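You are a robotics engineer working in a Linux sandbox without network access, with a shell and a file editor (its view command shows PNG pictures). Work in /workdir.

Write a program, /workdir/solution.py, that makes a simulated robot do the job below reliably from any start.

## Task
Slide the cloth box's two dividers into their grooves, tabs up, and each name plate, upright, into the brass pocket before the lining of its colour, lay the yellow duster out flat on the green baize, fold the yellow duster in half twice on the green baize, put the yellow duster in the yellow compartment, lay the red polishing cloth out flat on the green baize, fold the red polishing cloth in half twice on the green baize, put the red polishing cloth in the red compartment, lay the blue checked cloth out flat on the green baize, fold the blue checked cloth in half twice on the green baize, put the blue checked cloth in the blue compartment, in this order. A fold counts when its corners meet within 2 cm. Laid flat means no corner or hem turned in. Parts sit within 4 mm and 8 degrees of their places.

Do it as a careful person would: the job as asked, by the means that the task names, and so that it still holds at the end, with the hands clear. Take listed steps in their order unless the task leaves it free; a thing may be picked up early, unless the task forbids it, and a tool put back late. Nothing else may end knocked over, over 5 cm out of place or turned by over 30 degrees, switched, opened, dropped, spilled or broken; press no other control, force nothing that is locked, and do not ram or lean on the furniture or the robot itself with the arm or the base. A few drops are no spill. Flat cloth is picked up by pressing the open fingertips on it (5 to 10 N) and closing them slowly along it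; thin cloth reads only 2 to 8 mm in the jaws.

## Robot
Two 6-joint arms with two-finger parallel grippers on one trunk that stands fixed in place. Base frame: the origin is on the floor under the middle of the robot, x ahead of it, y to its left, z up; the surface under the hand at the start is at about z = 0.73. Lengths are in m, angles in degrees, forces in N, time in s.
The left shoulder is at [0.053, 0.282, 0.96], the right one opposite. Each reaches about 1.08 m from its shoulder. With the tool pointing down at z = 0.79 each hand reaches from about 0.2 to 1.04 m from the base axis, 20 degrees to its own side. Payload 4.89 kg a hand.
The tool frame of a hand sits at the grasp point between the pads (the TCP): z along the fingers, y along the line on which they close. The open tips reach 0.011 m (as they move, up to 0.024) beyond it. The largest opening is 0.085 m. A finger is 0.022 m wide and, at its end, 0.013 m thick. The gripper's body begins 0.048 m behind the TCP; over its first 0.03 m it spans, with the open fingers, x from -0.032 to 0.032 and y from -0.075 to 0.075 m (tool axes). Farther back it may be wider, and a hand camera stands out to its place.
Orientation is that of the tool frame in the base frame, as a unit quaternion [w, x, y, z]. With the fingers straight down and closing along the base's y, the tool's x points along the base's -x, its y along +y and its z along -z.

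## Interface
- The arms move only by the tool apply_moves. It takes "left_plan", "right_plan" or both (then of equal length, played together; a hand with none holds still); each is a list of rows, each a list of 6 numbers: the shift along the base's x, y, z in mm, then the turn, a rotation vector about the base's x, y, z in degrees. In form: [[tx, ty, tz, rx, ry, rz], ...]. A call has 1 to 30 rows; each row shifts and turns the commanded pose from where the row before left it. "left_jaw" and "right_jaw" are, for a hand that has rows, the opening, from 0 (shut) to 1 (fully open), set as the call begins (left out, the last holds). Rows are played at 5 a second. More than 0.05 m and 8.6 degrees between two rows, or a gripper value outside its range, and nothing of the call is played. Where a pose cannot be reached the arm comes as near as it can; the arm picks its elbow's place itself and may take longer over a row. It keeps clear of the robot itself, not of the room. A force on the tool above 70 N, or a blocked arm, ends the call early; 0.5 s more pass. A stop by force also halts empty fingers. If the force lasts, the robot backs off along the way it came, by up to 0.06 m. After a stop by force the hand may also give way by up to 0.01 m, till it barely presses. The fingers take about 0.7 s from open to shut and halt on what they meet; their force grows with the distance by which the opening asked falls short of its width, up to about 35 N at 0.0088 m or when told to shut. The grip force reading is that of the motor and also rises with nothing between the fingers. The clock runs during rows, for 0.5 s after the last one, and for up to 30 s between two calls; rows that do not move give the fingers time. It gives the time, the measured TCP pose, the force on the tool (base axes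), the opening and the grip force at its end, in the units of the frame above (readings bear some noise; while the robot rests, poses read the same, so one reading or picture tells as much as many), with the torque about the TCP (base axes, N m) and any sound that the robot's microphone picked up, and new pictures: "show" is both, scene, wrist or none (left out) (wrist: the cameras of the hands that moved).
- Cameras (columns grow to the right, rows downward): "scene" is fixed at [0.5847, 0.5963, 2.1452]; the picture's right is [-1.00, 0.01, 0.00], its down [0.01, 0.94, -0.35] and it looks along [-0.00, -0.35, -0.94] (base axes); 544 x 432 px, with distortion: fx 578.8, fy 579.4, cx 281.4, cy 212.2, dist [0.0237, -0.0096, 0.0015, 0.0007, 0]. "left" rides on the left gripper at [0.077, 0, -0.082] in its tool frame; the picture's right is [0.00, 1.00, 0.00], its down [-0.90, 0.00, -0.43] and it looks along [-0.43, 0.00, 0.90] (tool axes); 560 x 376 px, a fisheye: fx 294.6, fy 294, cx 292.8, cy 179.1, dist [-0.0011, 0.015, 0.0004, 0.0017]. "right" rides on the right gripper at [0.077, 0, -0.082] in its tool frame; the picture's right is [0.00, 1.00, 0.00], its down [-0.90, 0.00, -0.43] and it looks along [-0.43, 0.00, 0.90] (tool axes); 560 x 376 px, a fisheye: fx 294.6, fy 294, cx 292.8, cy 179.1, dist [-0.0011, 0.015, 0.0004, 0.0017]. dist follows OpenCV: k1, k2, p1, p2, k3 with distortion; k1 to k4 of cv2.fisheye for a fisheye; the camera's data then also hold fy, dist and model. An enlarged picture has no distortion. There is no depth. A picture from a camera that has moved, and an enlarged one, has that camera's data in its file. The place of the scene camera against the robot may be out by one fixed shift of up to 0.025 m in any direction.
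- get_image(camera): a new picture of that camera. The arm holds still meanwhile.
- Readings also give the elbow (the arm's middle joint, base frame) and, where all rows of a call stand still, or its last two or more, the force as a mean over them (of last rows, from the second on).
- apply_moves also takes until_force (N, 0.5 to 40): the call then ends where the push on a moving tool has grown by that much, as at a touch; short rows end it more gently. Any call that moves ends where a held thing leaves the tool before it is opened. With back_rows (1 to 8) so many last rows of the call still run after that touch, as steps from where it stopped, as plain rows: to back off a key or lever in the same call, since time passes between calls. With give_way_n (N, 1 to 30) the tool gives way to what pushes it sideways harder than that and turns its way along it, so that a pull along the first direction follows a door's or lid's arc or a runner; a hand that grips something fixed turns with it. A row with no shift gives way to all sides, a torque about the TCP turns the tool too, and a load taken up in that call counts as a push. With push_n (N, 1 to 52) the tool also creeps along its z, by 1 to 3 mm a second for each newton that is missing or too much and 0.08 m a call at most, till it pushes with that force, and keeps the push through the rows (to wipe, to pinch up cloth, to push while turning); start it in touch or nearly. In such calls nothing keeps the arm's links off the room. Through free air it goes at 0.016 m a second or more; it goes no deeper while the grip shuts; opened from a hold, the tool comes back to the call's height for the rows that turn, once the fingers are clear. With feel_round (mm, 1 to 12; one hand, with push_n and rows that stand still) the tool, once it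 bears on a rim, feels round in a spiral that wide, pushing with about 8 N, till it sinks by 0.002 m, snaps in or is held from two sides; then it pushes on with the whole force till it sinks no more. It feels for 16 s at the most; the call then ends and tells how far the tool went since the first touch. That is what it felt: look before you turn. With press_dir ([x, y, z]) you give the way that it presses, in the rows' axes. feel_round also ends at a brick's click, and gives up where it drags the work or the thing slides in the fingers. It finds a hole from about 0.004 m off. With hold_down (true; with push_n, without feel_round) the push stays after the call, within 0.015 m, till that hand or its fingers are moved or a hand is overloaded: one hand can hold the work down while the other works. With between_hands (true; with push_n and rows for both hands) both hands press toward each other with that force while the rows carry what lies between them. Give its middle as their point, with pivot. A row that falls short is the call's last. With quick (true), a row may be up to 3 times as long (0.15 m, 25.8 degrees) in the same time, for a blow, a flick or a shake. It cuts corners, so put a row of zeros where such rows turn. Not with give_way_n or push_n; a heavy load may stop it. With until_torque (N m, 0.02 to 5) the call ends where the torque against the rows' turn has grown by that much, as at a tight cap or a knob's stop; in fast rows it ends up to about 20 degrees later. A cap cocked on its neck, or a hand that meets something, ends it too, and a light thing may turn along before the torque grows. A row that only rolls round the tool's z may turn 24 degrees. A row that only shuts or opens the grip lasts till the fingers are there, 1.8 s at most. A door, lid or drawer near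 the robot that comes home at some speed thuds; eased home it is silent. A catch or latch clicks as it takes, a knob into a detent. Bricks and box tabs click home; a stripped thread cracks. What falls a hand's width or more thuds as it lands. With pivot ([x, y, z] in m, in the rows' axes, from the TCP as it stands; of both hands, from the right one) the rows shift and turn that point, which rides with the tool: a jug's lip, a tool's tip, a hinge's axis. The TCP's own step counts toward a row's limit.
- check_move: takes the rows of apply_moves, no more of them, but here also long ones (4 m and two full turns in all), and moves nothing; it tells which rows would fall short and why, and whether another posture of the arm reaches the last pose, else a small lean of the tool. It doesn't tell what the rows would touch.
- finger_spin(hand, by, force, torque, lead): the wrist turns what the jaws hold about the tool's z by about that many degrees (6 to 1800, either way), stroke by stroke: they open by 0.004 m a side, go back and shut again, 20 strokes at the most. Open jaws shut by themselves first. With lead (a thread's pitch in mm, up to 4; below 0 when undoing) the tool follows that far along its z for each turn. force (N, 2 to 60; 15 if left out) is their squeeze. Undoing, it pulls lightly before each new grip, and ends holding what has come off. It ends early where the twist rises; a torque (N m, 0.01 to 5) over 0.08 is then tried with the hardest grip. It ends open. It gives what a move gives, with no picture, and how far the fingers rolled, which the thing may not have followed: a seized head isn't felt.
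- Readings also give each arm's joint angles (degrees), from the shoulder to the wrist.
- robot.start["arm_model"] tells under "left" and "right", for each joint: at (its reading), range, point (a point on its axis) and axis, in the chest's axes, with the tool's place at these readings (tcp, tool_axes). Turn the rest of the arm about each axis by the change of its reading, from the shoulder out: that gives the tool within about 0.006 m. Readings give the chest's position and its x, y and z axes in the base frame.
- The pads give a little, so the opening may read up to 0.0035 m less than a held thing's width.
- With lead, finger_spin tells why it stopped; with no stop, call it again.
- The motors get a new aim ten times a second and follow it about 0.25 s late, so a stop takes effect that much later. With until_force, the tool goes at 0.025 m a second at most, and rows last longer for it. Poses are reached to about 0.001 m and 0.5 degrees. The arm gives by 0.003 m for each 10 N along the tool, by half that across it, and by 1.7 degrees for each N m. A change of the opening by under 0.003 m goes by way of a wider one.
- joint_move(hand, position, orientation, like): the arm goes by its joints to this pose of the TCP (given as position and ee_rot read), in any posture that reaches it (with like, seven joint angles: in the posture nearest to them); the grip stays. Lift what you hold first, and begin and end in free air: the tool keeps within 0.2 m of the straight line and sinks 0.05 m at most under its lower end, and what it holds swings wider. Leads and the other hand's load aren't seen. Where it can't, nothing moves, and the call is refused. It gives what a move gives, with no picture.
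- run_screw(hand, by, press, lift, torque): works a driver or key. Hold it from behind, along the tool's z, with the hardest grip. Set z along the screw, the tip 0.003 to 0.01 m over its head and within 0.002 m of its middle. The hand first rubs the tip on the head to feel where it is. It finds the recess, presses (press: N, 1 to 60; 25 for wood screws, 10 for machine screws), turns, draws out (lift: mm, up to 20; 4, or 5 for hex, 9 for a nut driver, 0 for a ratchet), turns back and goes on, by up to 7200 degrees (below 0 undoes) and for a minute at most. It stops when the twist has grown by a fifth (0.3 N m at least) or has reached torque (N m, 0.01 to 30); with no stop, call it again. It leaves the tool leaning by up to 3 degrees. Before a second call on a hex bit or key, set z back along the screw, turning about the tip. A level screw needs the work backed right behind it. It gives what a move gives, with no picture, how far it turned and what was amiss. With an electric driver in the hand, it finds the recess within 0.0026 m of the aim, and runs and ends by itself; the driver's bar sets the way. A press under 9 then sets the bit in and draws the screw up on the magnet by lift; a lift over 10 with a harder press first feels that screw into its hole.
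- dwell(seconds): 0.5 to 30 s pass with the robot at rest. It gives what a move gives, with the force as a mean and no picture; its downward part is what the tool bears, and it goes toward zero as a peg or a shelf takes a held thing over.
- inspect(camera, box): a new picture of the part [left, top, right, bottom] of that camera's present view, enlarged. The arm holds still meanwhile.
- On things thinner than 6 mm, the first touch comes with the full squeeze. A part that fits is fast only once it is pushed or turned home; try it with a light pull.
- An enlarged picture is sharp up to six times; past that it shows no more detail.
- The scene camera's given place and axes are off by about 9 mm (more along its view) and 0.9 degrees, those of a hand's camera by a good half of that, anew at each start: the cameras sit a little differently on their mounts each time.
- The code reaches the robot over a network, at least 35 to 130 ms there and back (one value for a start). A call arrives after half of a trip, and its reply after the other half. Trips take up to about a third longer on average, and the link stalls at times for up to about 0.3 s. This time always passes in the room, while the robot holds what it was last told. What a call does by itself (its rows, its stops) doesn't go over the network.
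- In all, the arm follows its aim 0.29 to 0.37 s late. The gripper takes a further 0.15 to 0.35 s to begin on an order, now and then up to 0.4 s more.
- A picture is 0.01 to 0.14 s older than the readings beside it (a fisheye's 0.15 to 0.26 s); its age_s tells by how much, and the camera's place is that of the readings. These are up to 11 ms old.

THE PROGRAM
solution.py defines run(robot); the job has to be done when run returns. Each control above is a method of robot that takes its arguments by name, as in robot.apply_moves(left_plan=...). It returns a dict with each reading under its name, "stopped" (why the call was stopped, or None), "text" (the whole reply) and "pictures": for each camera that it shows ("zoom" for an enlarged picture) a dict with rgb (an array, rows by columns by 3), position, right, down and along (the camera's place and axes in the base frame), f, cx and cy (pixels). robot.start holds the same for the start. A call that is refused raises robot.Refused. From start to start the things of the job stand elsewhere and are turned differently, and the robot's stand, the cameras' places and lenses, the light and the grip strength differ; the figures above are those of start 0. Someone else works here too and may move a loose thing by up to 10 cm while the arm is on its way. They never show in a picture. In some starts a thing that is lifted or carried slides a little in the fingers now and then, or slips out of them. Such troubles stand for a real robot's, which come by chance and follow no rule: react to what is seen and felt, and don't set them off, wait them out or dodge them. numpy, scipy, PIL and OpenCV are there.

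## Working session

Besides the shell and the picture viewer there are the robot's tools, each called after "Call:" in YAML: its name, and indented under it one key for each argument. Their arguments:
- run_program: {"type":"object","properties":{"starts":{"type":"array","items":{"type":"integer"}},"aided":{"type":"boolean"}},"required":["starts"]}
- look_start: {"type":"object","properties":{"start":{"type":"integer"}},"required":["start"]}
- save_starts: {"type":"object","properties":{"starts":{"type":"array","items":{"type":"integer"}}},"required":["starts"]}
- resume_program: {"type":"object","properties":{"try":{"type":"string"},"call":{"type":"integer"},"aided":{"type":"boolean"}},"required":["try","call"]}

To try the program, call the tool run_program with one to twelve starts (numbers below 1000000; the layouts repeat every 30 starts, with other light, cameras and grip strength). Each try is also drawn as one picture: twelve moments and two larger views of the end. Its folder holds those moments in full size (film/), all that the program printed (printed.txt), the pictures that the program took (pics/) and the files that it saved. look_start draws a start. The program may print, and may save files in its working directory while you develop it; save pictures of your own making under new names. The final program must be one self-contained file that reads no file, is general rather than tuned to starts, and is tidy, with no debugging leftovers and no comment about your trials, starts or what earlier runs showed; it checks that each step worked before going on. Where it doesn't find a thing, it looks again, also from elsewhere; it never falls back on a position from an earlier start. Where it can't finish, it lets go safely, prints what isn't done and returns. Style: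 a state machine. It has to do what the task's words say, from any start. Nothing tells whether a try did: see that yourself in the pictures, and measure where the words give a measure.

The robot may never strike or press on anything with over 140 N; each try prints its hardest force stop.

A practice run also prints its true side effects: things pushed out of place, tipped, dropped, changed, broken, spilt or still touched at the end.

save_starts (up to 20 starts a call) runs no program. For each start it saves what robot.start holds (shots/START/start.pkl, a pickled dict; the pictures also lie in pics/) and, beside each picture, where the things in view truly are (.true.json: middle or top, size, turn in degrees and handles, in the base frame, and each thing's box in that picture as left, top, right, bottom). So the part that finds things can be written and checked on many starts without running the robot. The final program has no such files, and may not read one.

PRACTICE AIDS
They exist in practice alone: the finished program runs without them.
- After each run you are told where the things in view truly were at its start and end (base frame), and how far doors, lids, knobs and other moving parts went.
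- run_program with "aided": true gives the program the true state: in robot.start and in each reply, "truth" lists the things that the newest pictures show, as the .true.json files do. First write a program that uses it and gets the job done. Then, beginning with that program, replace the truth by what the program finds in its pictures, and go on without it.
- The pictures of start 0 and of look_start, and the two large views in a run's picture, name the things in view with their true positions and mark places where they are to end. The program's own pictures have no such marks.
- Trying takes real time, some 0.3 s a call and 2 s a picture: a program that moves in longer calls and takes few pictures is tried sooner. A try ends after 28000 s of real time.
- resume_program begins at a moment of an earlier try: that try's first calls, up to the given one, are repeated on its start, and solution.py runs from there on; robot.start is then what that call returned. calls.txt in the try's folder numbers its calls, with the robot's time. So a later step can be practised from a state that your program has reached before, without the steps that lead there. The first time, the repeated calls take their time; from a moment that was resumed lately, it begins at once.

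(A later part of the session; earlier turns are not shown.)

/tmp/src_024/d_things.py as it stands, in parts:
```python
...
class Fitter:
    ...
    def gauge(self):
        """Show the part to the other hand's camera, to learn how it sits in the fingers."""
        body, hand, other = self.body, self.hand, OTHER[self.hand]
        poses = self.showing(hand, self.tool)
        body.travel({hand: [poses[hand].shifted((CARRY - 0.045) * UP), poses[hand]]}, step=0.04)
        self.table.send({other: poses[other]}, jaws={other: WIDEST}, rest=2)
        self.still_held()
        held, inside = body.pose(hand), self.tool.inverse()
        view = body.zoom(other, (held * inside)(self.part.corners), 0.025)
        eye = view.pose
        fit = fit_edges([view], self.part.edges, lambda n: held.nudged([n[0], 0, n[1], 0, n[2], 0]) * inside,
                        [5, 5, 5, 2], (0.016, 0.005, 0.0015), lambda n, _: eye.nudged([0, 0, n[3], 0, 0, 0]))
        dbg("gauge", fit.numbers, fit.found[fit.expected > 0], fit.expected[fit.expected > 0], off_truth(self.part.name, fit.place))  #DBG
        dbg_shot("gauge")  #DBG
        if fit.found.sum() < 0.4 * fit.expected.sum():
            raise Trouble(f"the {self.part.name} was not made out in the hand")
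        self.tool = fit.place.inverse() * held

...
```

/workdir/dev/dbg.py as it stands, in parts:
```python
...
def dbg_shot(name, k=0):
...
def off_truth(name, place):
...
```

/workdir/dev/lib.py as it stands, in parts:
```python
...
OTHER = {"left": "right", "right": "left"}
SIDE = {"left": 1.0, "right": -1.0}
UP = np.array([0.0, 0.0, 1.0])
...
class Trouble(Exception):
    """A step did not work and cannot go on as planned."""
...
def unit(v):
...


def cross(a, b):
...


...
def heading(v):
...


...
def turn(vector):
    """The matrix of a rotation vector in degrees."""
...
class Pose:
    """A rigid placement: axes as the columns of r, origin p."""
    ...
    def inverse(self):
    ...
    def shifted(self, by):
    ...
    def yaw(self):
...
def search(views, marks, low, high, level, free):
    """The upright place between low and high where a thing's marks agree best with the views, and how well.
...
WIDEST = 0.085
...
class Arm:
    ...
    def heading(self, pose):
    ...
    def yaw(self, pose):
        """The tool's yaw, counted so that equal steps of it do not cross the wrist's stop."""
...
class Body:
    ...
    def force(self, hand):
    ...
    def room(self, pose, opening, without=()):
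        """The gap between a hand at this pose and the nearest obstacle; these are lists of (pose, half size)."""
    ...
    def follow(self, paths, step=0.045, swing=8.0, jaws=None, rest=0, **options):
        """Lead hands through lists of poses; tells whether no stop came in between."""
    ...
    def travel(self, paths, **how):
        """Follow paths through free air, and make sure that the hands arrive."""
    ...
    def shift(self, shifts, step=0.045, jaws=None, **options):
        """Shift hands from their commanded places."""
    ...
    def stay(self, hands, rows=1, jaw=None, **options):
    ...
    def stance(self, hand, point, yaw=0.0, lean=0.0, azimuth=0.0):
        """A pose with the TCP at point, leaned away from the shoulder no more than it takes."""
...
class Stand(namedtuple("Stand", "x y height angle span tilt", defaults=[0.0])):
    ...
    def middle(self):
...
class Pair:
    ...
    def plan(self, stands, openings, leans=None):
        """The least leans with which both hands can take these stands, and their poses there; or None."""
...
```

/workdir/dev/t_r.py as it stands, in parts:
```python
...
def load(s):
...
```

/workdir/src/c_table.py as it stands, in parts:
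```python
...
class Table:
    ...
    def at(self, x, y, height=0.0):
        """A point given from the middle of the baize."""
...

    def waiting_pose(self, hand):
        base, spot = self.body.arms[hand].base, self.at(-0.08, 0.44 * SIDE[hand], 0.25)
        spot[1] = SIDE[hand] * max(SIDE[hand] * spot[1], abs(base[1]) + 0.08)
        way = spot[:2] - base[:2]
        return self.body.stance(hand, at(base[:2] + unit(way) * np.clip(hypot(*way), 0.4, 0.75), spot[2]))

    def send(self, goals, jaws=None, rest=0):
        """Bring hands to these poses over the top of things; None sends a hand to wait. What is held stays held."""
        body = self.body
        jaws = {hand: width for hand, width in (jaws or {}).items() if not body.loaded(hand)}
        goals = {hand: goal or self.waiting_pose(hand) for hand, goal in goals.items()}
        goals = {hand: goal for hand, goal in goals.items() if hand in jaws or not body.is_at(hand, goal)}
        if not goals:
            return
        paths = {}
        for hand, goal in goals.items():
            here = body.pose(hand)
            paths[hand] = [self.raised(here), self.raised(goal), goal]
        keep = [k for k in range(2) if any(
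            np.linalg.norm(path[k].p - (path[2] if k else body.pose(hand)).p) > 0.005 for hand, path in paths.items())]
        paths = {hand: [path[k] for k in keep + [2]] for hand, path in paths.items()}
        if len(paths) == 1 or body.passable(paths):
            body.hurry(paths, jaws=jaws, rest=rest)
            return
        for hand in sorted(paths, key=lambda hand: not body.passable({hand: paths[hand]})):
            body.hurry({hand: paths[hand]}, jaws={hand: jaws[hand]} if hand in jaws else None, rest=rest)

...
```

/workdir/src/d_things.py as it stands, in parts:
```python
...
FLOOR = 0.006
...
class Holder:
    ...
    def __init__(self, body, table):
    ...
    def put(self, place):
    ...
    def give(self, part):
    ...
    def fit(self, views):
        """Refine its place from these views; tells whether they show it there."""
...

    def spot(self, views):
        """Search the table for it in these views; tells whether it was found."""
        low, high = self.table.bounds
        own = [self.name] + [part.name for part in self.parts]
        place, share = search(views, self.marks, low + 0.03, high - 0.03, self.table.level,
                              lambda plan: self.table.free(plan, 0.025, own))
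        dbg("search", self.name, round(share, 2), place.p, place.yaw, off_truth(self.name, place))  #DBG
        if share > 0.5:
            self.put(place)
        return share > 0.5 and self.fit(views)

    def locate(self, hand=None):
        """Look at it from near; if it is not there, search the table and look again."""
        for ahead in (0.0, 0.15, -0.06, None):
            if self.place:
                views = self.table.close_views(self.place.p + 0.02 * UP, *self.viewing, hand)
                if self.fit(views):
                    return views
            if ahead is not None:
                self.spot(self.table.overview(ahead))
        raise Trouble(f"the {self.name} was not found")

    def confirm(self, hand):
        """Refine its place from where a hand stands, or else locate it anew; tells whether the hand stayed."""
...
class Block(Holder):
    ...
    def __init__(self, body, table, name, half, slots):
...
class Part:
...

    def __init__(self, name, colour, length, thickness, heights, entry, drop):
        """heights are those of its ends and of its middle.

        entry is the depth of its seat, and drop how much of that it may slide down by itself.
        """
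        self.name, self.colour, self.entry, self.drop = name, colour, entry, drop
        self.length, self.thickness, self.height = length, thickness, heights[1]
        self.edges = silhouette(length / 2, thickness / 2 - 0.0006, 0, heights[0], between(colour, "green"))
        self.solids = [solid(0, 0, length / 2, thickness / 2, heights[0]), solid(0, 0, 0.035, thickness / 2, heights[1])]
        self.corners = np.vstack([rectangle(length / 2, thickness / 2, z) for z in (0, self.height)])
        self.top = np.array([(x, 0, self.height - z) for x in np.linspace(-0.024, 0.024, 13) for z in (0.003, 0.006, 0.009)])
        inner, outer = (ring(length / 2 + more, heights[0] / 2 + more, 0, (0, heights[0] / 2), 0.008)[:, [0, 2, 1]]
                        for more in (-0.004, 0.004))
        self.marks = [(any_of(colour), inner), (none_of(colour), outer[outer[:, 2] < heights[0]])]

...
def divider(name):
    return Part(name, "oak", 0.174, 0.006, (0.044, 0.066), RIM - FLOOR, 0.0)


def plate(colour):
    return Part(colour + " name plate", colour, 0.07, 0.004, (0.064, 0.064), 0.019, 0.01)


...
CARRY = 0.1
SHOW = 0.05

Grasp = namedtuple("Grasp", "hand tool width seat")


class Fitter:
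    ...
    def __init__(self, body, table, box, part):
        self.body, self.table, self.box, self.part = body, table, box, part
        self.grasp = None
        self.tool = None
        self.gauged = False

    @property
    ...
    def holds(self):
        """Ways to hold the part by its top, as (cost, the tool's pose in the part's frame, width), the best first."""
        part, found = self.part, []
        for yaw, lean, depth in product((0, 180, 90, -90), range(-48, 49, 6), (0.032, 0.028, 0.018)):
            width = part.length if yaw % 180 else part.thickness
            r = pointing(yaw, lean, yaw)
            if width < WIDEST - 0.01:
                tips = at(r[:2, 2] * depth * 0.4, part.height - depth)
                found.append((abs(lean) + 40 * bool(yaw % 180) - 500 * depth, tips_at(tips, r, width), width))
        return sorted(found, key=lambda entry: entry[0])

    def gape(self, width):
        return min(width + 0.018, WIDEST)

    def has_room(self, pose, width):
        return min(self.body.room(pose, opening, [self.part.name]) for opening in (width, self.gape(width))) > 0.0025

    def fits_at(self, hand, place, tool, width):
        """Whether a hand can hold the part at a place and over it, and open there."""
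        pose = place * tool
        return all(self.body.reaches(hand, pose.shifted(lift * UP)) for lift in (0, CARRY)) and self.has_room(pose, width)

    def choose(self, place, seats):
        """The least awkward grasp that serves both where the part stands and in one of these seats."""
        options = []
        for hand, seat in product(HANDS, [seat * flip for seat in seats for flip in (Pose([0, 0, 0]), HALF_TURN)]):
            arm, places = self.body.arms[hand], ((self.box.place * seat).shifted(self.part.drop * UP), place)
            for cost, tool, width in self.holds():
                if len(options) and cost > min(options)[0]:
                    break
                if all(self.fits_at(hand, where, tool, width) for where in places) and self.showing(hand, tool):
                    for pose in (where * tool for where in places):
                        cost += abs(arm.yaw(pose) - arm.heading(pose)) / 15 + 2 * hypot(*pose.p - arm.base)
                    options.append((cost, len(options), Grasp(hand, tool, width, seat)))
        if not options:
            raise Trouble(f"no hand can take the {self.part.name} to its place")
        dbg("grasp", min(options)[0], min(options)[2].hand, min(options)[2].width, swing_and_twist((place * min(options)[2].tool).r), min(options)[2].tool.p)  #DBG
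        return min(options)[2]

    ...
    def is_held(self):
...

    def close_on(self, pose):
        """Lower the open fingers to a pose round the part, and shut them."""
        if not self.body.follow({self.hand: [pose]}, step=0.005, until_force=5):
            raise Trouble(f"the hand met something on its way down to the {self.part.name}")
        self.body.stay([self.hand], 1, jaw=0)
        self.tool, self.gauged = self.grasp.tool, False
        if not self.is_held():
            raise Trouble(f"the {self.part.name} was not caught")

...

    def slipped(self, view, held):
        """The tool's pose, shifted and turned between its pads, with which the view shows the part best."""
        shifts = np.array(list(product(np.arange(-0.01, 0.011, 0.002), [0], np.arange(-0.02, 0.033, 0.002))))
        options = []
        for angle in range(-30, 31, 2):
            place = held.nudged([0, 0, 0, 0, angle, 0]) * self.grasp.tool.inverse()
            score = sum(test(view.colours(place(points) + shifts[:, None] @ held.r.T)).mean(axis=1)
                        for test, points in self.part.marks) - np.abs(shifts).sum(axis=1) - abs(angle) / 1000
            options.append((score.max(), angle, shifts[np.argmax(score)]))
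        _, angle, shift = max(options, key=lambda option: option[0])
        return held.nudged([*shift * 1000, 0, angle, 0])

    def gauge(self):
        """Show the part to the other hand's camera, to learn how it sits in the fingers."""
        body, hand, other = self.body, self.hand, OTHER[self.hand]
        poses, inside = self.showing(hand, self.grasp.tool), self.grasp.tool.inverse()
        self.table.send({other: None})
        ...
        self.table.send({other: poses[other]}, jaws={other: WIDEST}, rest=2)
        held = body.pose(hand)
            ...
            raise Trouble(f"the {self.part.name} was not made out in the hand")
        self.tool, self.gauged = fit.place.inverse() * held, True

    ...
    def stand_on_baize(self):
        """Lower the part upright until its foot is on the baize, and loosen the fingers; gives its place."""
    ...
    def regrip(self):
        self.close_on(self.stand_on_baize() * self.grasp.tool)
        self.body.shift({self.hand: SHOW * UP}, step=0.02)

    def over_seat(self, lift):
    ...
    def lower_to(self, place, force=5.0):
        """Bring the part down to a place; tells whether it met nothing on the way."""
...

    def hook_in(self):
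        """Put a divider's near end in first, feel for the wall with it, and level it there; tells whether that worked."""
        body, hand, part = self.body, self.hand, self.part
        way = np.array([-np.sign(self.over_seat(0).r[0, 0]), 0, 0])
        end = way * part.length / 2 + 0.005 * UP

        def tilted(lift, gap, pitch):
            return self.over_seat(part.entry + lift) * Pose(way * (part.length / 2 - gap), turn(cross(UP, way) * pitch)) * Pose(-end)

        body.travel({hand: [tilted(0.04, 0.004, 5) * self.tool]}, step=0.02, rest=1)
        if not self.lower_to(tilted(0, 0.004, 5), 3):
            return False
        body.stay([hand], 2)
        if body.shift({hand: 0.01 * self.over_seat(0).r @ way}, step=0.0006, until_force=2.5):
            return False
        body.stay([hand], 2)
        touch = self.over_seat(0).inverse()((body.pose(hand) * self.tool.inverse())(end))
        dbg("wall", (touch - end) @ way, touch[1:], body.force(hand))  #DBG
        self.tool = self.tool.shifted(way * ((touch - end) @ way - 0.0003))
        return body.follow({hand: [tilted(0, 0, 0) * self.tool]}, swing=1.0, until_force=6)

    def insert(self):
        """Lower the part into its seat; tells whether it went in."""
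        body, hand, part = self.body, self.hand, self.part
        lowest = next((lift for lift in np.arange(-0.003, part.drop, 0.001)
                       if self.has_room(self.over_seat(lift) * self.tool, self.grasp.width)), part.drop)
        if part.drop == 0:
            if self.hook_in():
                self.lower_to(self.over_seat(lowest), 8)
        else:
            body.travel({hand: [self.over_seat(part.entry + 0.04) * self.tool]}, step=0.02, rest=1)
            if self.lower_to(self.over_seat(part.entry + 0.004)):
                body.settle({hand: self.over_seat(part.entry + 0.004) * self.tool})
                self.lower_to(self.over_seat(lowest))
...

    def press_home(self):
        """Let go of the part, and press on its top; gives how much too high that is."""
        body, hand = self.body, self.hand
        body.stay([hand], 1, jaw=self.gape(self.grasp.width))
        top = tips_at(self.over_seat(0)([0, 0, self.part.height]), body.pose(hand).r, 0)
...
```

View /workdir/v/a.png

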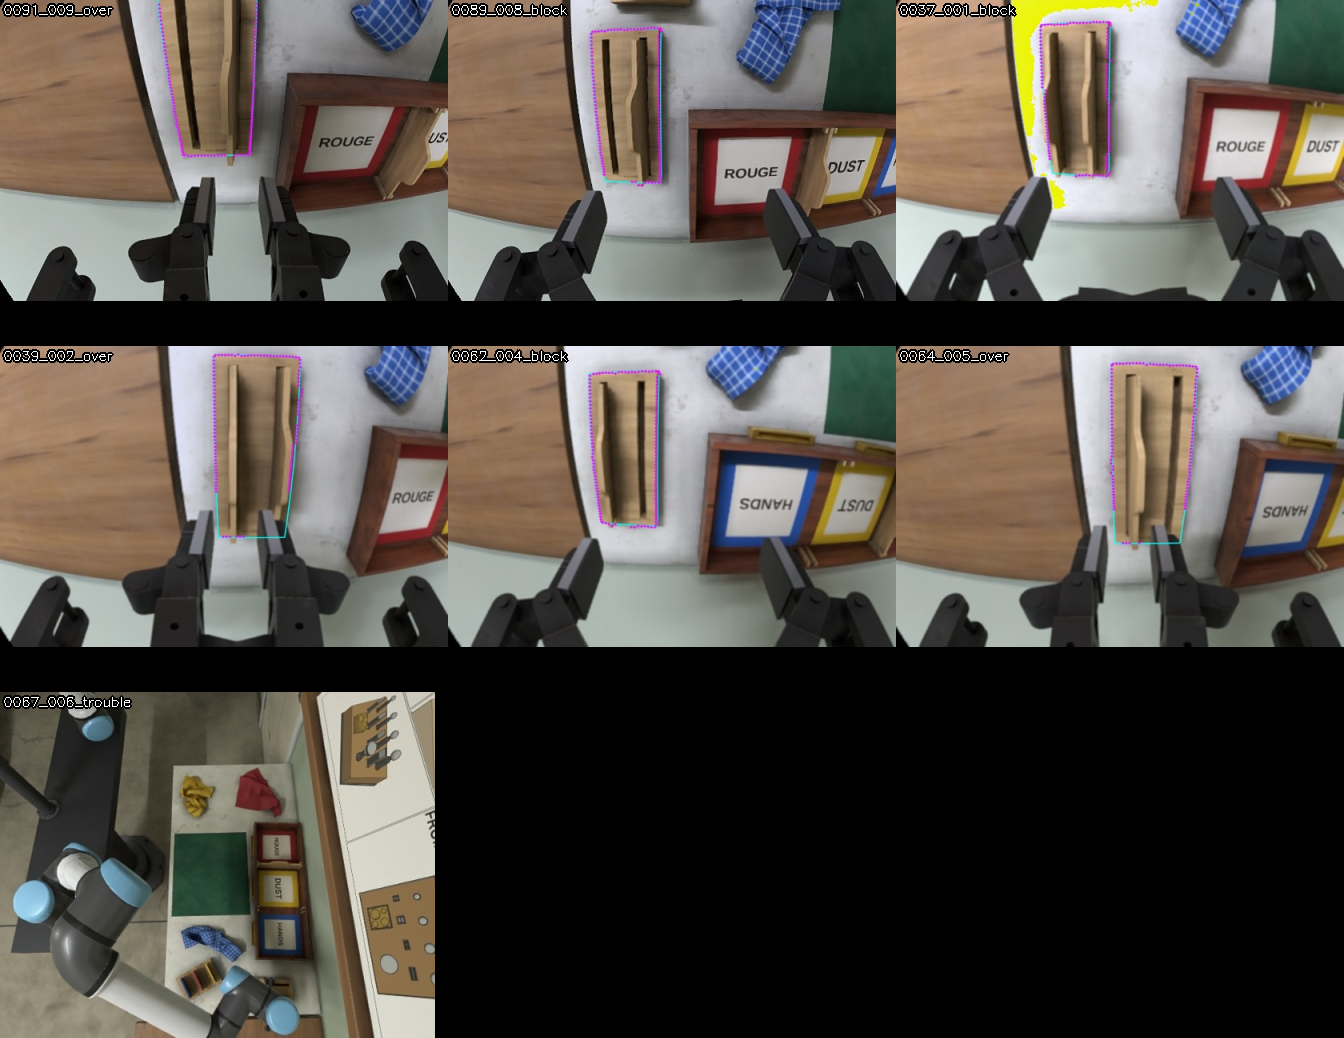

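```bash
cd /workdir && sed -n '/SEATED divider 2/,/SEATED yellow/p' runs/025_start4/log.txt | grep -v "look\|check" | cut -c1-215; for s in 0 2 3 4 9 19 26 28; do grep "fit plate block" runs/025_start$s/log.txt | sed 's/.*off.,//' | tr '\n' ' '; echo; done
```

```text
[c83 t138 r173] SEATED divider 2 0 -0.0005440128775163755
[c84 t140 r174]   mv  R7 [ 0.4497 -0.2395  0.9371] F[-1.81, -0.75, 0.0] T[0.01, 0.02, -0.01] w84.9 errr[-2.7 -0.3 -0.2] {'quick': True} 
[c86 t142 r176]   mv  R4 [ 0.4535 -0.3789  0.9372] F[-0.38, -1.79, -0.3] T[-0.02, -0.02, -0.01] w84.9 errr[ 1.1  0.3 -0.1] {'quick': True} 
[c87 t142 r178] fit plate block True [ 0.9987 -0.4673 -0.1444] [47. 69.] 0.57 0.9 ('off', [0.3, -1.3, 0.1], -0.4, 0)
[c87 t142 r178] stock {'yellow name plate': array([0., 0., 1.]), 'red name plate': array([0., 1., 0.]), 'blue name plate': array([1., 0., 0.])}
[c87 t142 r178] grasp -4.1624988124105 left 0.004 (array([ 0., -0.,  0.]), -79.39920981578892) [0.     0.     0.0604]
[c88 t146 r181]   mv  R13 [ 0.4524 -0.5033  0.9798] F[-0.03, -0.38, -0.34] T[-0.01, 0.01, -0.01] w84.9 L13 [ 0.4986 -0.3006  0.8949] F[0.23, -1.34, 0.47] T[0.0, 0.03, 0.0] w22.2 errr[ 1.  -0.3 -0.3] errl[-0.9  0.8  
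[c89 t146 r182] fit plate block True [ 1.7622 -0.2309  0.2774] [22. 36.] 0.58 0.9 ('off', [0.4, -3.1, 0.1], -0.1, 0)
[c90 t148 r183]   mv  L3 [ 0.4998 -0.3021  0.8396] F[-0.3, -0.4, -0.1] T[0.0, 0.02, 0.02] w22.2 errl[0.3 0.9 0.1]  
[c91 t150 r185]   mv  L10 [ 0.5001 -0.3041  0.7935] F[-0.4, 0.3, -0.3] T[0.0, -0.01, -0.02] w22.2 errl[ 0.6 -1.1 -1. ] {'until_force': 5} 
[c92 t152 r186]   mv  L1 [ 0.5001 -0.3041  0.7934] F[-0.21, -0.17, -0.03] T[0.02, -0.02, -0.01] w3.8  
[c93 t154 r187]   mv  L4 [ 0.5001 -0.3042  0.8238] F[-0.5, 1.0, -0.6] T[0.01, -0.02, 0.02] w3.8  
[c94 t155 r188]   mv  L3 [ 0.5001 -0.3033  0.8952] F[0.1, 0.2, -0.5] T[0.03, 0.02, 0.03] w3.8 errl[ 0.6 -0.3  0.7]  
[c95 t158 r190]   mv  L13 [0.6918 0.0272 0.8962] F[0.14, 0.35, -0.08] T[0.0, -0.01, -0.02] w3.8 errl[-0.1  0.9 -1.3]  
[c96 t158 r193] fit cloth box True [-0.1912 -1.1414 -0.282 ] [76. 67.] 0.74 0.76 ('off', [-0.8, -0.5, 0.1], 0.1, 0)
[c97 t160 r194]   mv  L3 [0.6901 0.027  0.8566] F[-0.7, 0.0, -0.4] T[0.02, 0.0, 0.01] w3.8 errl[-0.7 -0.   0.1]  
[c98 t162 r196]   mv  L8 [0.6913 0.0264 0.821 ] F[0.9, -0.1, -0.6] T[0.0, 0.0, -0.02] w3.8 errl[ 0.5 -0.6  0.5] {'until_force': 5.0} 
[c99 t163 r197]   mv  L1 [0.6914 0.0275 0.8206] F[0.9, -0.6, 0.1] T[-0.01, -0.02, 0.02] w3.8 errl[0.6 0.5 0.1]  
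[c100 t164 r198]   mv  L1 [0.6902 0.027  0.8206] F[-0.1, -0.1, -0.3] T[0.01, 0.0, -0.05] w3.8 errl[-0.6 -0.   0.1]  
[c101 t166 r199]   mv  L3 [0.6904 0.0266 0.8143] F[-0.1, 0.0, -0.3] T[0.0, 0.02, 0.0] w3.8 errl[-0.4 -0.4  6.8] {'until_force': 5.0} ["stopped in row 3 (left hand): the force on the tool changed by as much as was as
[c101 t166 r199] lowered yellow name plate 0.01 0.016759522122390846
[c101 t166 r199] inserted yellow name plate 0.01 0.016759522122390846 [-0.0004 -0.0003  0.0168]
[c103 t167 r202]   mv  L4 [0.6901 0.0269 0.8544] F[-0.9, 0.4, -0.9] T[-0.01, 0.01, 0.01] w3.8  
[c104 t171 r207]   mv  L16 [0.4978 0.0405 0.8412] F[0.2, -0.5, -0.2] T[-0.01, 0.02, -0.01] w3.8 errl[-0.2  0.6  0.7]  
[c105 t174 r209]   mv  R7 [ 0.5151 -0.1544  0.9142] F[0.67, 1.75, 0.02] T[0.0, 0.01, 0.0] w84.9 errr[ 0.1  1.1 -1.6] {'quick': True} 
[c107 t174 r212] gauge [0.004 0.    0.   ] [ 0.0034 -0.     -0.0009] [-0.      0.2281  0.0009] [ 3. 53. 36.  3. 48. 34.] [ 3. 53. 65.  3. 48. 43.] ('off', [0.1, -0.2, 0.2], 0.0, 0)
[c108 t176 r214]   mv  R5 [ 0.4529 -0.5029  0.9822] F[-0.2, -0.4, 0.1] T[0.02, -0.01, 0.0] w84.9 errr[1.5 0.1 2.1] {'quick': True} 
[c109 t180 r217]   mv  L16 [0.6916 0.0232 0.8958] F[0.31, -0.16, -0.56] T[0.04, 0.02, 0.04] w3.8 errl[ 0.9 -0.5 -0.8]  
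[c110 t180 r220] fit cloth box True [ 0.142 -0.152  0.141] [71. 61.] 0.71 0.76 ('off', [-0.9, -0.6, 0.1], 0.2, 0)
[c111 t182 r221]   mv  L4 [0.6902 0.0238 0.8562] F[-0.5, -0.5, -0.6] T[0.01, 0.0, 0.04] w3.8 errl[-0.4  0.5  0.6]  
[c112 t184 r224]   mv  L8 [0.6908 0.022  0.8191] F[0.2, -0.1, -0.6] T[-0.01, 0.02, 0.01] w3.8 errl[ 0.2 -1.3 -0.5] {'until_force': 5.0} 
[c113 t185 r225]   mv  L1 [0.6909 0.0242 0.8203] F[0.5, -0.3, 0.3] T[-0.02, 0.02, 0.01] w3.8 errl[0.3 0.9 0.7]  
[c114 t186 r226]   mv  L1 [0.6907 0.0228 0.8192] F[-0.4, 0.0, -0.6] T[0.0, -0.01, 0.03] w3.8 errl[ 0.1 -0.5 -0.4]  
[c115 t188 r228]   mv  L3 [0.6905 0.0236 0.8066] F[2.4, 0.5, 1.0] T[0.0, -0.1, -0.04] w3.8 errl[-0.1  0.3 -0. ] {'until_force': 5.0} 
[c115 t188 r228] lowered yellow name plate 0.01 0.009965521093796337
[c115 t188 r228] inserted yellow name plate 0.01 0.009965521093796337 [0.     0.0001 0.01  ]
[c116 t189 r229]   mv  L1 [0.6905 0.0236 0.8065] F[0.49, -0.12, 0.1] T[-0.02, 0.02, 0.01] w22.0  
[c117 t190 r230]   mv  L2 [0.6904 0.0236 0.8566] F[0.0, -0.6, -0.5] T[-0.01, 0.0, 0.02] w22.0  
[c118 t192 r231]   mv  L3 [0.6906 0.0267 0.8554] F[0.26, 0.2, -0.08] T[-0.01, -0.01, -0.02] w0.0 errl[-0.2  0.1 -0.1]  
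[c119 t194 r233]   mv  L9 [0.6912 0.0264 0.8247] F[0.3, -0.8, 0.6] T[0.02, 0.0, 0.0] w0.0 {'until_force': 6} ["stopped in row 9 (left hand): the force on the tool changed by as much as was asked; the commanded pose 
[c119 t194 r233] pressed yellow name plate -0.0008407839848656451 [ 0.3 -0.8  0.6]
[c120 t195 r234]   mv  L1 [0.6904 0.027  0.8634] F[-1.1, -0.1, -0.2] T[0.02, 0.03, -0.01] w0.0  
[c120 t195 r234] SEATED yellow name plate 1 -0.0008407839848656451
 [-0.6, -0.2, 0.2], -0.5, 0)  [-0.4, 0.2, 0.2], -0.4, 0)  [-0.3, 0.8, 0.2], -0.6, 0)  [-0.7, 0.4, 0.2], -0.4, 0)  [-0.1, 1.0, 0.2], -0.6, 0)  [-0.6, -0.0, 0.2], -0.5, 0)  [-0.1, 0.6, 0.2], -0.5, 0) 
 [0.0, 0.2, 0.2], 0.1, 0)  [-1.2, -0.7, 0.2], 0.3, 0)  [-1.9, -3.5, 0.2], 0.4, 0)  [-1.3, -0.9, 0.2], 0.2, 0)  [-2.0, -3.5, 0.2], 0.4, 0)  [-0.6, -0.5, 0.2], 0.3, 0)  [-1.2, -3.6, 0.2], 0.5, 0) 
 [0.5, 1.4, 0.2], 0.4, 0)  [-0.4, 0.5, 0.2], -0.0, 0)  [-0.6, -2.7, 0.2], 0.2, 0)  [-0.5, -0.7, 0.2], -0.0, 0)  [-0.5, -2.3, 0.2], 0.2, 0)  [-0.9, -1.1, 0.2], -0.1, 0)  [-0.0, -0.5, 0.2], -0.2, 0) 
 [0.5, -0.2, 0.1], -0.3, 0)  [0.3, -1.3, 0.1], -0.4, 0)  [0.4, -3.1, 0.1], -0.1, 0)  [-0.2, -1.4, 0.1], -0.4, 0)  [0.1, -2.8, 0.1], -0.2, 0)  [-0.1, -1.9, 0.1], -0.2, 0)  [1.1, -4.0, 0.1], -0.1, 0) 
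 [-0.7, 2.0, 0.2], 0.1, 0)  [-1.1, -0.0, 0.2], -0.0, 0)  [-1.3, -1.6, 0.2], 0.1, 0)  [-0.4, 0.2, 0.2], -0.4, 0)  [-0.3, -1.9, 0.2], -0.0, 0)  [-0.9, 0.1, 0.2], -0.4, 0)  [-0.9, -2.1, 0.2], -0.3, 0) 
 [1.3, 1.0, 0.1], 0.3, 0)  [0.3, 0.1, 0.1], 0.1, 0)  [0.0, 0.3, 0.1], 0.2, 0)  [-1.1, 0.9, 0.1], 0.3, 0)  [-0.5, 0.5, 0.1], 0.5, 0)  [-1.0, -0.4, 0.1], 0.6, 0)  [1.1, -2.6, 0.1], 0.7, 0) 
 [-33.8, 738.5, 0.1], 83.3, 0)  [-31.7, 737.8, 0.1], 85.1, 0)  [0.0, -0.7, 0.1], -0.1, 0)  [-0.4, -1.1, 0.1], -0.1, 0)  [-0.6, -0.6, 0.1], 0.0, 0)  [-0.5, -1.0, 0.1], 0.3, 0)  [-0.5, 0.1, 0.1], 0.5, 0)  [-0.6, -1.2, 0.1], 0.7, 0)  [-0.4, 0.3, 0.1], 0.7, 0) 
 [-0.4, 1.5, 0.2], -0.2, 0)  [-0.3, -0.4, 0.2], -0.4, 0)  [-0.7, -3.0, 0.2], -0.2, 0)  [-0.3, -0.6, 0.2], -0.4, 0)  [-0.9, -2.7, 0.2], -0.2, 0)  [-0.1, -0.4, 0.2], -0.4, 0)  [-1.0, -3.0, 0.2], -0.2, 0) 
```

```bash
cd /workdir && grep -h "search\|fit .*block\|stock\|table\|calib\|touch" runs/025_start26/log.txt | cut -c1-220 | head -24; for s in 0 2 3 4 7 9 16 19 26 28; do grep -h "search" runs/025_start$s/log.txt | sed 's/.*search//' | awk '{printf "%s %s %s | ", $1,$2,$3}'; python3 -c "
import pickle,numpy as np
m,g,mid,lv,near=pickle.load(open('/workdir/dev/cal/s$s.pkl','rb')); print({k:np.round(v,2).tolist() for k,v in g.items() if k!='scene'}, np.round([*mid,lv,near-mid[0]],4))"; done
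```

```text
[c18 t23 r32] calibration [ 0.0035 -0.0085 -0.0015  0.2667 -4.7304  1.5771  2.4743  0.2573 -0.0658 -0.2076 -0.2137 -3.8092  0.2626  0.2951  0.2597  0.1155] [328. 360. 302. 348.]
[c22 t32 r36] touch 0.7301197217336864 [0.26 0.15 0.22]
[c23 t34 r41] calibration [ 0.      0.     -0.      0.2528 -4.8294  2.3119  0.9378  0.2515 -0.0556 -0.1863 -0.2202 -3.0578 -1.2625  0.2944  0.2579  0.1304] [322. 358. 292. 344.]
[c23 t34 r41] table [ 0.5675 -0.2605] 0.7301197217336864 0.4010863671972872
[c29 t42 r56] search cloth box 0.77 [ 0.8331 -0.3325  0.7301] -93.00000000000003 ('off', [-1.9, 1.9, 0.1], -0.0, 0)
[c29 t42 r58] search slotted block 0.88 [ 0.7491 -0.7005  0.7301] 176.0 ('off', [-0.9, 0.5, 0.1], -1.0, 0)
[c29 t42 r58] fit slotted block True [-1.0829  0.5836  1.1486] [67. 35.] 0.67 0.88 ('off', [0.1, -0.1, 0.1], 0.1, 0)
[c29 t42 r59] search plate block 0.82 [0.4891 0.0755 0.7301] 19.0 ('off', [-33.9, 736.5, 0.1], 81.0, 0)
[c29 t42 r60] fit plate block False [0.7216 1.8193 2.2634] [13. 23.] 0.22 0.81 ('off', [-33.8, 738.5, 0.1], 83.3, 0)
[c37 t58 r75] fit slotted block True [ 0.2772  1.7083 -0.0399] [80. 52.] 0.53 0.98 ('off', [-0.2, -1.8, 0.1], 0.1, 0)
[c39 t60 r78] fit slotted block True [ 0.0195 -0.8356  0.1354] [62. 30.] 0.8 1.0 ('off', [-0.2, -1.0, 0.1], 0.2, 0)
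[c62 t97 r116] fit slotted block True [0.1476 1.9061 0.308 ] [132.  49.] 0.73 1.0 ('off', [0.5, -1.9, 0.1], 0.6, 0)
[c64 t100 r119] fit slotted block True [ 0.1812 -0.3447 -0.3111] [74. 29.] 0.88 0.98 ('off', [0.4, -1.5, 0.1], 0.2, 0)
[c73 t111 r132] fit plate block False [2.4823 0.4782 4.1086] [ 8. 29.] 0.16 0.78 ('off', [-31.7, 737.8, 0.1], 85.1, 0)
[c79 t115 r142] search plate block 0.84 [ 0.5251 -0.6605  0.7301] 115.0 ('off', [2.1, 0.5, 0.1], -3.0, 0)
[c79 t115 r142] fit plate block True [-0.2506  2.4027  2.9325] [29. 88.] 0.63 0.86 ('off', [0.0, -0.7, 0.1], -0.1, 0)
[c83 t120 r148] fit plate block True [-0.0886  0.5536 -0.0755] [ 48. 115.] 0.75 0.91 ('off', [-0.4, -1.1, 0.1], -0.1, 0)
[c83 t120 r148] stock {'yellow name plate': array([1., 0., 0.]), 'red name plate': array([0., 1., 0.]), 'blue name plate': array([0., 0., 1.])}
[c85 t123 r153] fit plate block True [ 0.502  -0.0283  0.1772] [27. 66.] 0.75 0.89 ('off', [-0.6, -0.6, 0.1], 0.0, 0)
[c106 t153 r182] fit plate block True [-0.8372  1.4095  0.2665] [ 58. 117.] 0.8 0.97 ('off', [-0.5, -1.0, 0.1], 0.3, 0)
[c106 t153 r182] stock {'red name plate': array([0., 1., 0.]), 'blue name plate': array([0., 0., 1.])}
[c108 t157 r187] fit plate block True [ 0.9714 -0.5486  0.2083] [47. 71.] 0.91 0.94 ('off', [-0.5, 0.1, 0.1], 0.5, 0)
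[c129 t189 r217] fit plate block True [-0.6337  1.6059  0.2166] [ 55. 125.] 0.82 0.98 ('off', [-0.6, -1.2, 0.1], 0.7, 0)
[c129 t189 r217] stock {'blue name plate': array([0., 0., 1.])}
cloth box 0.78 | slotted block 0.84 | plate block 0.85 | {'left': [0.9399999976158142, 0.9700000286102295, 1.100000023841858], 'right': [0.9399999976158142, 0.9700000286102295, 1.100000023841858]} [ 0.6176  0.0399  0.7302 -0.1666]
cloth box 0.72 | slotted block 0.87 | plate block 0.85 | {'left': [0.9300000071525574, 0.9800000190734863, 1.100000023841858], 'right': [0.8999999761581421, 0.9800000190734863, 1.149999976158142]} [ 0.5669 -0.0596  0.7302 -0.1663]
cloth box 0.8 | slotted block 0.88 | plate block 0.83 | {'left': [0.9399999976158142, 0.9700000286102295, 1.1100000143051147], 'right': [0.9599999785423279, 0.9599999785423279, 1.090000033378601]} [ 0.4677  0.3401  0.7302 -0.1664]
cloth box 0.61 | slotted block 0.86 | plate block 0.84 | {'left': [0.9900000095367432, 0.9599999785423279, 1.0499999523162842], 'right': [0.9800000190734863, 0.9599999785423279, 1.0700000524520874]} [ 0.518   0.0899  0.7301 -0.1666]
cloth box 0.78 | slotted block 0.87 | plate block 0.87 | {'left': [0.9800000190734863, 0.9800000190734863, 1.0499999523162842], 'right': [0.9599999785423279, 0.9800000190734863, 1.0700000524520874]} [ 0.6669  0.0405  0.7302 -0.1665]
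cloth box 0.71 | slotted block 0.84 | plate block 0.86 | {'left': [0.9800000190734863, 0.9700000286102295, 1.0499999523162842], 'right': [0.9599999785423279, 0.9599999785423279, 1.090000033378601]} [ 0.5673  0.0408  0.7302 -0.1664]
cloth box 0.78 | slotted block 0.85 | plate block 0.86 | {'left': [0.8799999952316284, 0.9900000095367432, 1.1799999475479126], 'right': [0.9300000071525574, 0.9599999785423279, 1.1299999952316284]} [ 0.6176 -0.0101  0.7301 -0.1666]
cloth box 0.77 | slotted block 0.86 | plate block 0.81 | {'left': [0.8899999856948853, 0.9700000286102295, 1.190000057220459], 'right': [0.9300000071525574, 0.9700000286102295, 1.1299999952316284]} [ 0.6676 -0.0596  0.7301 -0.1663]
cloth box 0.77 | slotted block 0.88 | plate block 0.82 | plate block 0.84 | {'left': [0.9200000166893005, 0.9700000286102295, 1.1299999952316284], 'right': [0.9300000071525574, 0.9700000286102295, 1.1299999952316284]} [ 0.5675 -0.2605  0.7301 -0.1664]
cloth box 0.73 | slotted block 0.83 | plate block 0.85 | {'left': [0.9399999976158142, 0.9800000190734863, 1.090000033378601], 'right': [0.9399999976158142, 0.9800000190734863, 1.090000033378601]} [ 0.5179 -0.0096  0.7302 -0.1664]
```

```bash
cd /workdir && python3 - <<'EOF'
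p='src/d_things.py'; s=open(p).read()
def rep(a,b,c=1):
    global s
    assert a in s, a
    s=s.replace(a,b,c)
a=s.index('    def spot(self, views):'); b=s.index('    def locate(self')
s=s[:a]+'''    def spot(self, views):
        """Search the table for it in these views, trying the likeliest places in turn; tells whether it was found."""
        low, high = self.table.bounds
        own, tried = [self.name] + [part.name for part in self.parts], []

        def free(plan):
            return np.all([self.table.free(plan, 0.025, own)]
                          + [np.linalg.norm(plan.points - place.p, axis=-1) > 0.06 for place in tried], axis=0)

        while len(tried) < 3:
            place, share = search(views, self.marks, low + 0.03, high - 0.03, self.table.level, free)
            dbg("search", self.name, round(share, 2), place.p, place.yaw, off_truth(self.name, place))  #DBG
            if share < 0.5:
                break
            tried.append(place)
            self.put(place)
            if self.fit(views):
                return True
        if tried:
            self.put(tried[0])
        return False

'''+s[b:]
rep('''    def __init__(self, name, colour, length, thickness, heights, entry, drop):
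        """heights are those of its ends and of its middle.

        entry is the depth of its seat, and drop how much of that it may slide down by itself.
        """
        self.name, self.colour, self.entry, self.drop = name, colour, entry, drop
''','''    def __init__(self, name, colour, length, thickness, heights, entry, drop, play):
        """heights are those of its ends and of its middle.

        entry is the depth of its seat, drop how much of that it may slide down by itself, and
        play how much longer the seat is.
        """
        self.name, self.colour, self.entry, self.drop, self.play = name, colour, entry, drop, play
''')
rep('RIM - FLOOR, 0.0)','RIM - FLOOR, 0.0, 0.001)'); rep('0.019, 0.01)','0.019, 0.01, 0.002)')
rep('(0.032, 0.028, 0.018)','(0.032, 0.028, 0.022)')
a=s.index('    def gape(self, width):'); b=s.index('    def fits_at(')
s=s[:a]+'''    def has_room(self, pose, width):
        return all(self.body.room(pose.shifted(lift * UP), min(width + more, WIDEST), [self.part.name]) > 0.0025
                   for lift, more in ((0, 0), *NARROWING))

'''+s[b:]
rep('SHOW = 0.05\n','SHOW = 0.05\n# Heights over a grasp, each with how much wider than the part the fingers are on their way down to it.\nNARROWING = ((0.015, 0.028), (0.0, 0.009))\n')
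rep('''                    for pose in (where * tool for where in places):
                        cost += abs(arm.yaw(pose) - arm.heading(pose)) / 15 + 2 * hypot(*pose.p - arm.base)
''','''                    poses = [where * tool for where in places]
                    cost += abs(arm.yaw(poses[0]) - arm.yaw(poses[1])) / 20 + sum(
                        abs(arm.yaw(pose) - arm.heading(pose)) / 15 + 2 * hypot(*pose.p - arm.base) for pose in poses)
''')
a=s.index('    def close_on(self'); b=s.index('    def slipped(')
s=s[:a]+'''    def close_on(self, pose, stages):
        """Lower the open fingers to a pose round the part, and shut them."""
        body, hand = self.body, self.hand
        for lift, more in stages:
            if not body.follow({hand: [pose.shifted(lift * UP)]}, step=0.005, jaws={hand: self.grasp.width + more}, until_force=5):
                raise Trouble(f"the hand met something on its way down to the {self.part.name}")
        body.stay([hand], 1, jaw=0)
        self.tool = self.grasp.tool
        if not self.is_held():
            raise Trouble(f"the {self.part.name} was not caught")

    def take(self, holder, seats):
        """Draw the part out of a holder, with a grasp that suits one of these seats."""
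        body, slot = self.body, holder.parts[self.part]
        self.grasp = hand, tool, width, _ = self.choose(holder.place * slot, seats)
        pose = holder.place * slot * tool
        hover, jaws = {OTHER[hand]: None, hand: pose.shifted(CARRY * UP)}, {hand: width + NARROWING[0][1]}
        self.table.send(hover, jaws, rest=2)
        stayed = holder.confirm(hand)
        dbg_shot("over")  #DBG
        if np.linalg.norm((holder.place * slot * tool).p - pose.p) > 0.007:
            raise Trouble(f"the {holder.name} has been moved")
        if not stayed:
            self.table.send(hover, jaws)
        body.travel({hand: [pose.shifted(0.045 * UP)]}, step=0.03, rest=1)
        self.close_on(pose, NARROWING)
        holder.give(self.part)
        body.shift({hand: 0.024 * UP}, step=0.008)

'''+s[b:]
rep("self.tool, self.gauged = fit.place.inverse() * held, True","self.tool = fit.place.inverse() * held")
rep("        self.gauged = False\n","")
rep("self.close_on(self.stand_on_baize() * self.grasp.tool)","self.close_on(self.stand_on_baize() * self.grasp.tool, NARROWING[1:])")
a=s.index('    def hook_in(self):'); b=s.index('    def press_home(')
s=s[:a]+'''    def hook_in(self):
        """Put the part's nearer end in first, feel for the seat's end with it, and level it there; tells whether that worked."""
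        body, hand, part = self.body, self.hand, self.part
        way = np.array([np.sign(self.over_seat(0).inverse()(body.arms[hand].base)[0]), 0, 0])
        end = way * part.length / 2 + 0.005 * UP

        def tilted(lift, gap, rise):
            pitch = cross(UP, way) * degrees(rise / part.length)
            return self.over_seat(part.entry + lift) * Pose(way * (part.length / 2 - gap), turn(pitch)) * Pose(-end)

        body.travel({hand: [tilted(0.035, 0.004, 0.013) * self.tool]}, step=0.02, rest=1)
        if not self.lower_to(tilted(0, 0.004, 0.013), 3):
            return False
        if body.shift({hand: 0.011 * self.over_seat(0).r @ way}, step=0.0006, until_force=2.5):
            return False
        body.stay([hand], 2)
        touch = self.over_seat(0).inverse()((body.pose(hand) * self.tool.inverse())(end))
        dbg("wall", (touch - end) @ way, touch[1:], body.force(hand))  #DBG
        self.tool = self.tool.shifted(way * ((touch - end) @ way - 0.35 * part.play))
        return body.follow({hand: [tilted(0, 0, 0) * self.tool]}, swing=2.0, until_force=6)

    def insert(self):
        """Lower the part into its seat; tells whether it went in."""
        body, hand, part = self.body, self.hand, self.part
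        lowest = next((lift for lift in np.arange(-0.003, part.drop, 0.001)
                       if self.has_room(self.over_seat(lift) * self.tool, self.grasp.width)), part.drop)
        hooked = self.hook_in()
        if hooked:
            self.lower_to(self.over_seat(lowest), 8)
        dbg("inserted", part.name, hooked, lowest, self.lift(), (body.pose(hand) * self.tool.inverse()).p - self.over_seat(0).p)  #DBG
        return hooked and self.is_held() and self.lift() < 0.012

'''+s[b:]
rep("jaw=self.gape(self.grasp.width))","jaw=self.grasp.width + NARROWING[1][1])")
open(p,'w').write(s)

p='src/c_table.py'; s=open(p).read()
a=s.index('    def waiting_pose('); b=s.index('    def send(')
s=s[:a]+'''    def waiting_pose(self, hand, busy):
        """Where a hand waits: high up on its own side, and well clear of these poses of the other one."""
        base, spot, side = self.body.arms[hand].base, self.at(-0.08, 0.44 * SIDE[hand], 0.25), SIDE[hand]
        spot[1] = side * max(side * spot[1], abs(base[1]) + 0.08, *(side * pose.p[1] + 0.27 for pose in busy))
        way = spot[:2] - base[:2]
        return self.body.stance(hand, at(base[:2] + unit(way) * np.clip(hypot(*way), 0.4, 0.75), spot[2]))

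'''+s[b:]
rep("goals = {hand: goal or self.waiting_pose(hand) for hand, goal in goals.items()}",
    "goals = {hand: goal or self.waiting_pose(hand, [goals.get(OTHER[hand]) or body.pose(OTHER[hand])] * any(goals.values()) )\n                 for hand, goal in goals.items()}")
open(p,'w').write(s)
EOF
grep -n "waiting_pose\|None}" src/*.py | cut -c1-170; ./sh.sh 4 0.55 $(ls runs/025_start{2,4,19,28}/dbg/*gauge*.jpg)
```

```text
src/c_table.py:51:    def waiting_pose(self, hand, busy):
src/c_table.py:62:        goals = {hand: goal or self.waiting_pose(hand, [goals.get(OTHER[hand]) or body.pose(OTHER[hand])] * any(goals.values()) )
src/c_table.py:104:            goals = {OTHER[hand]: None}
src/c_table.py:108:                    self.send({OTHER[hand]: None})
src/d_things.py:316:        self.table.send({other: None})
src/d_things.py:340:        self.table.send({OTHER[hand]: None})
src/d_things.py:361:        self.table.send({OTHER[hand]: None})
```

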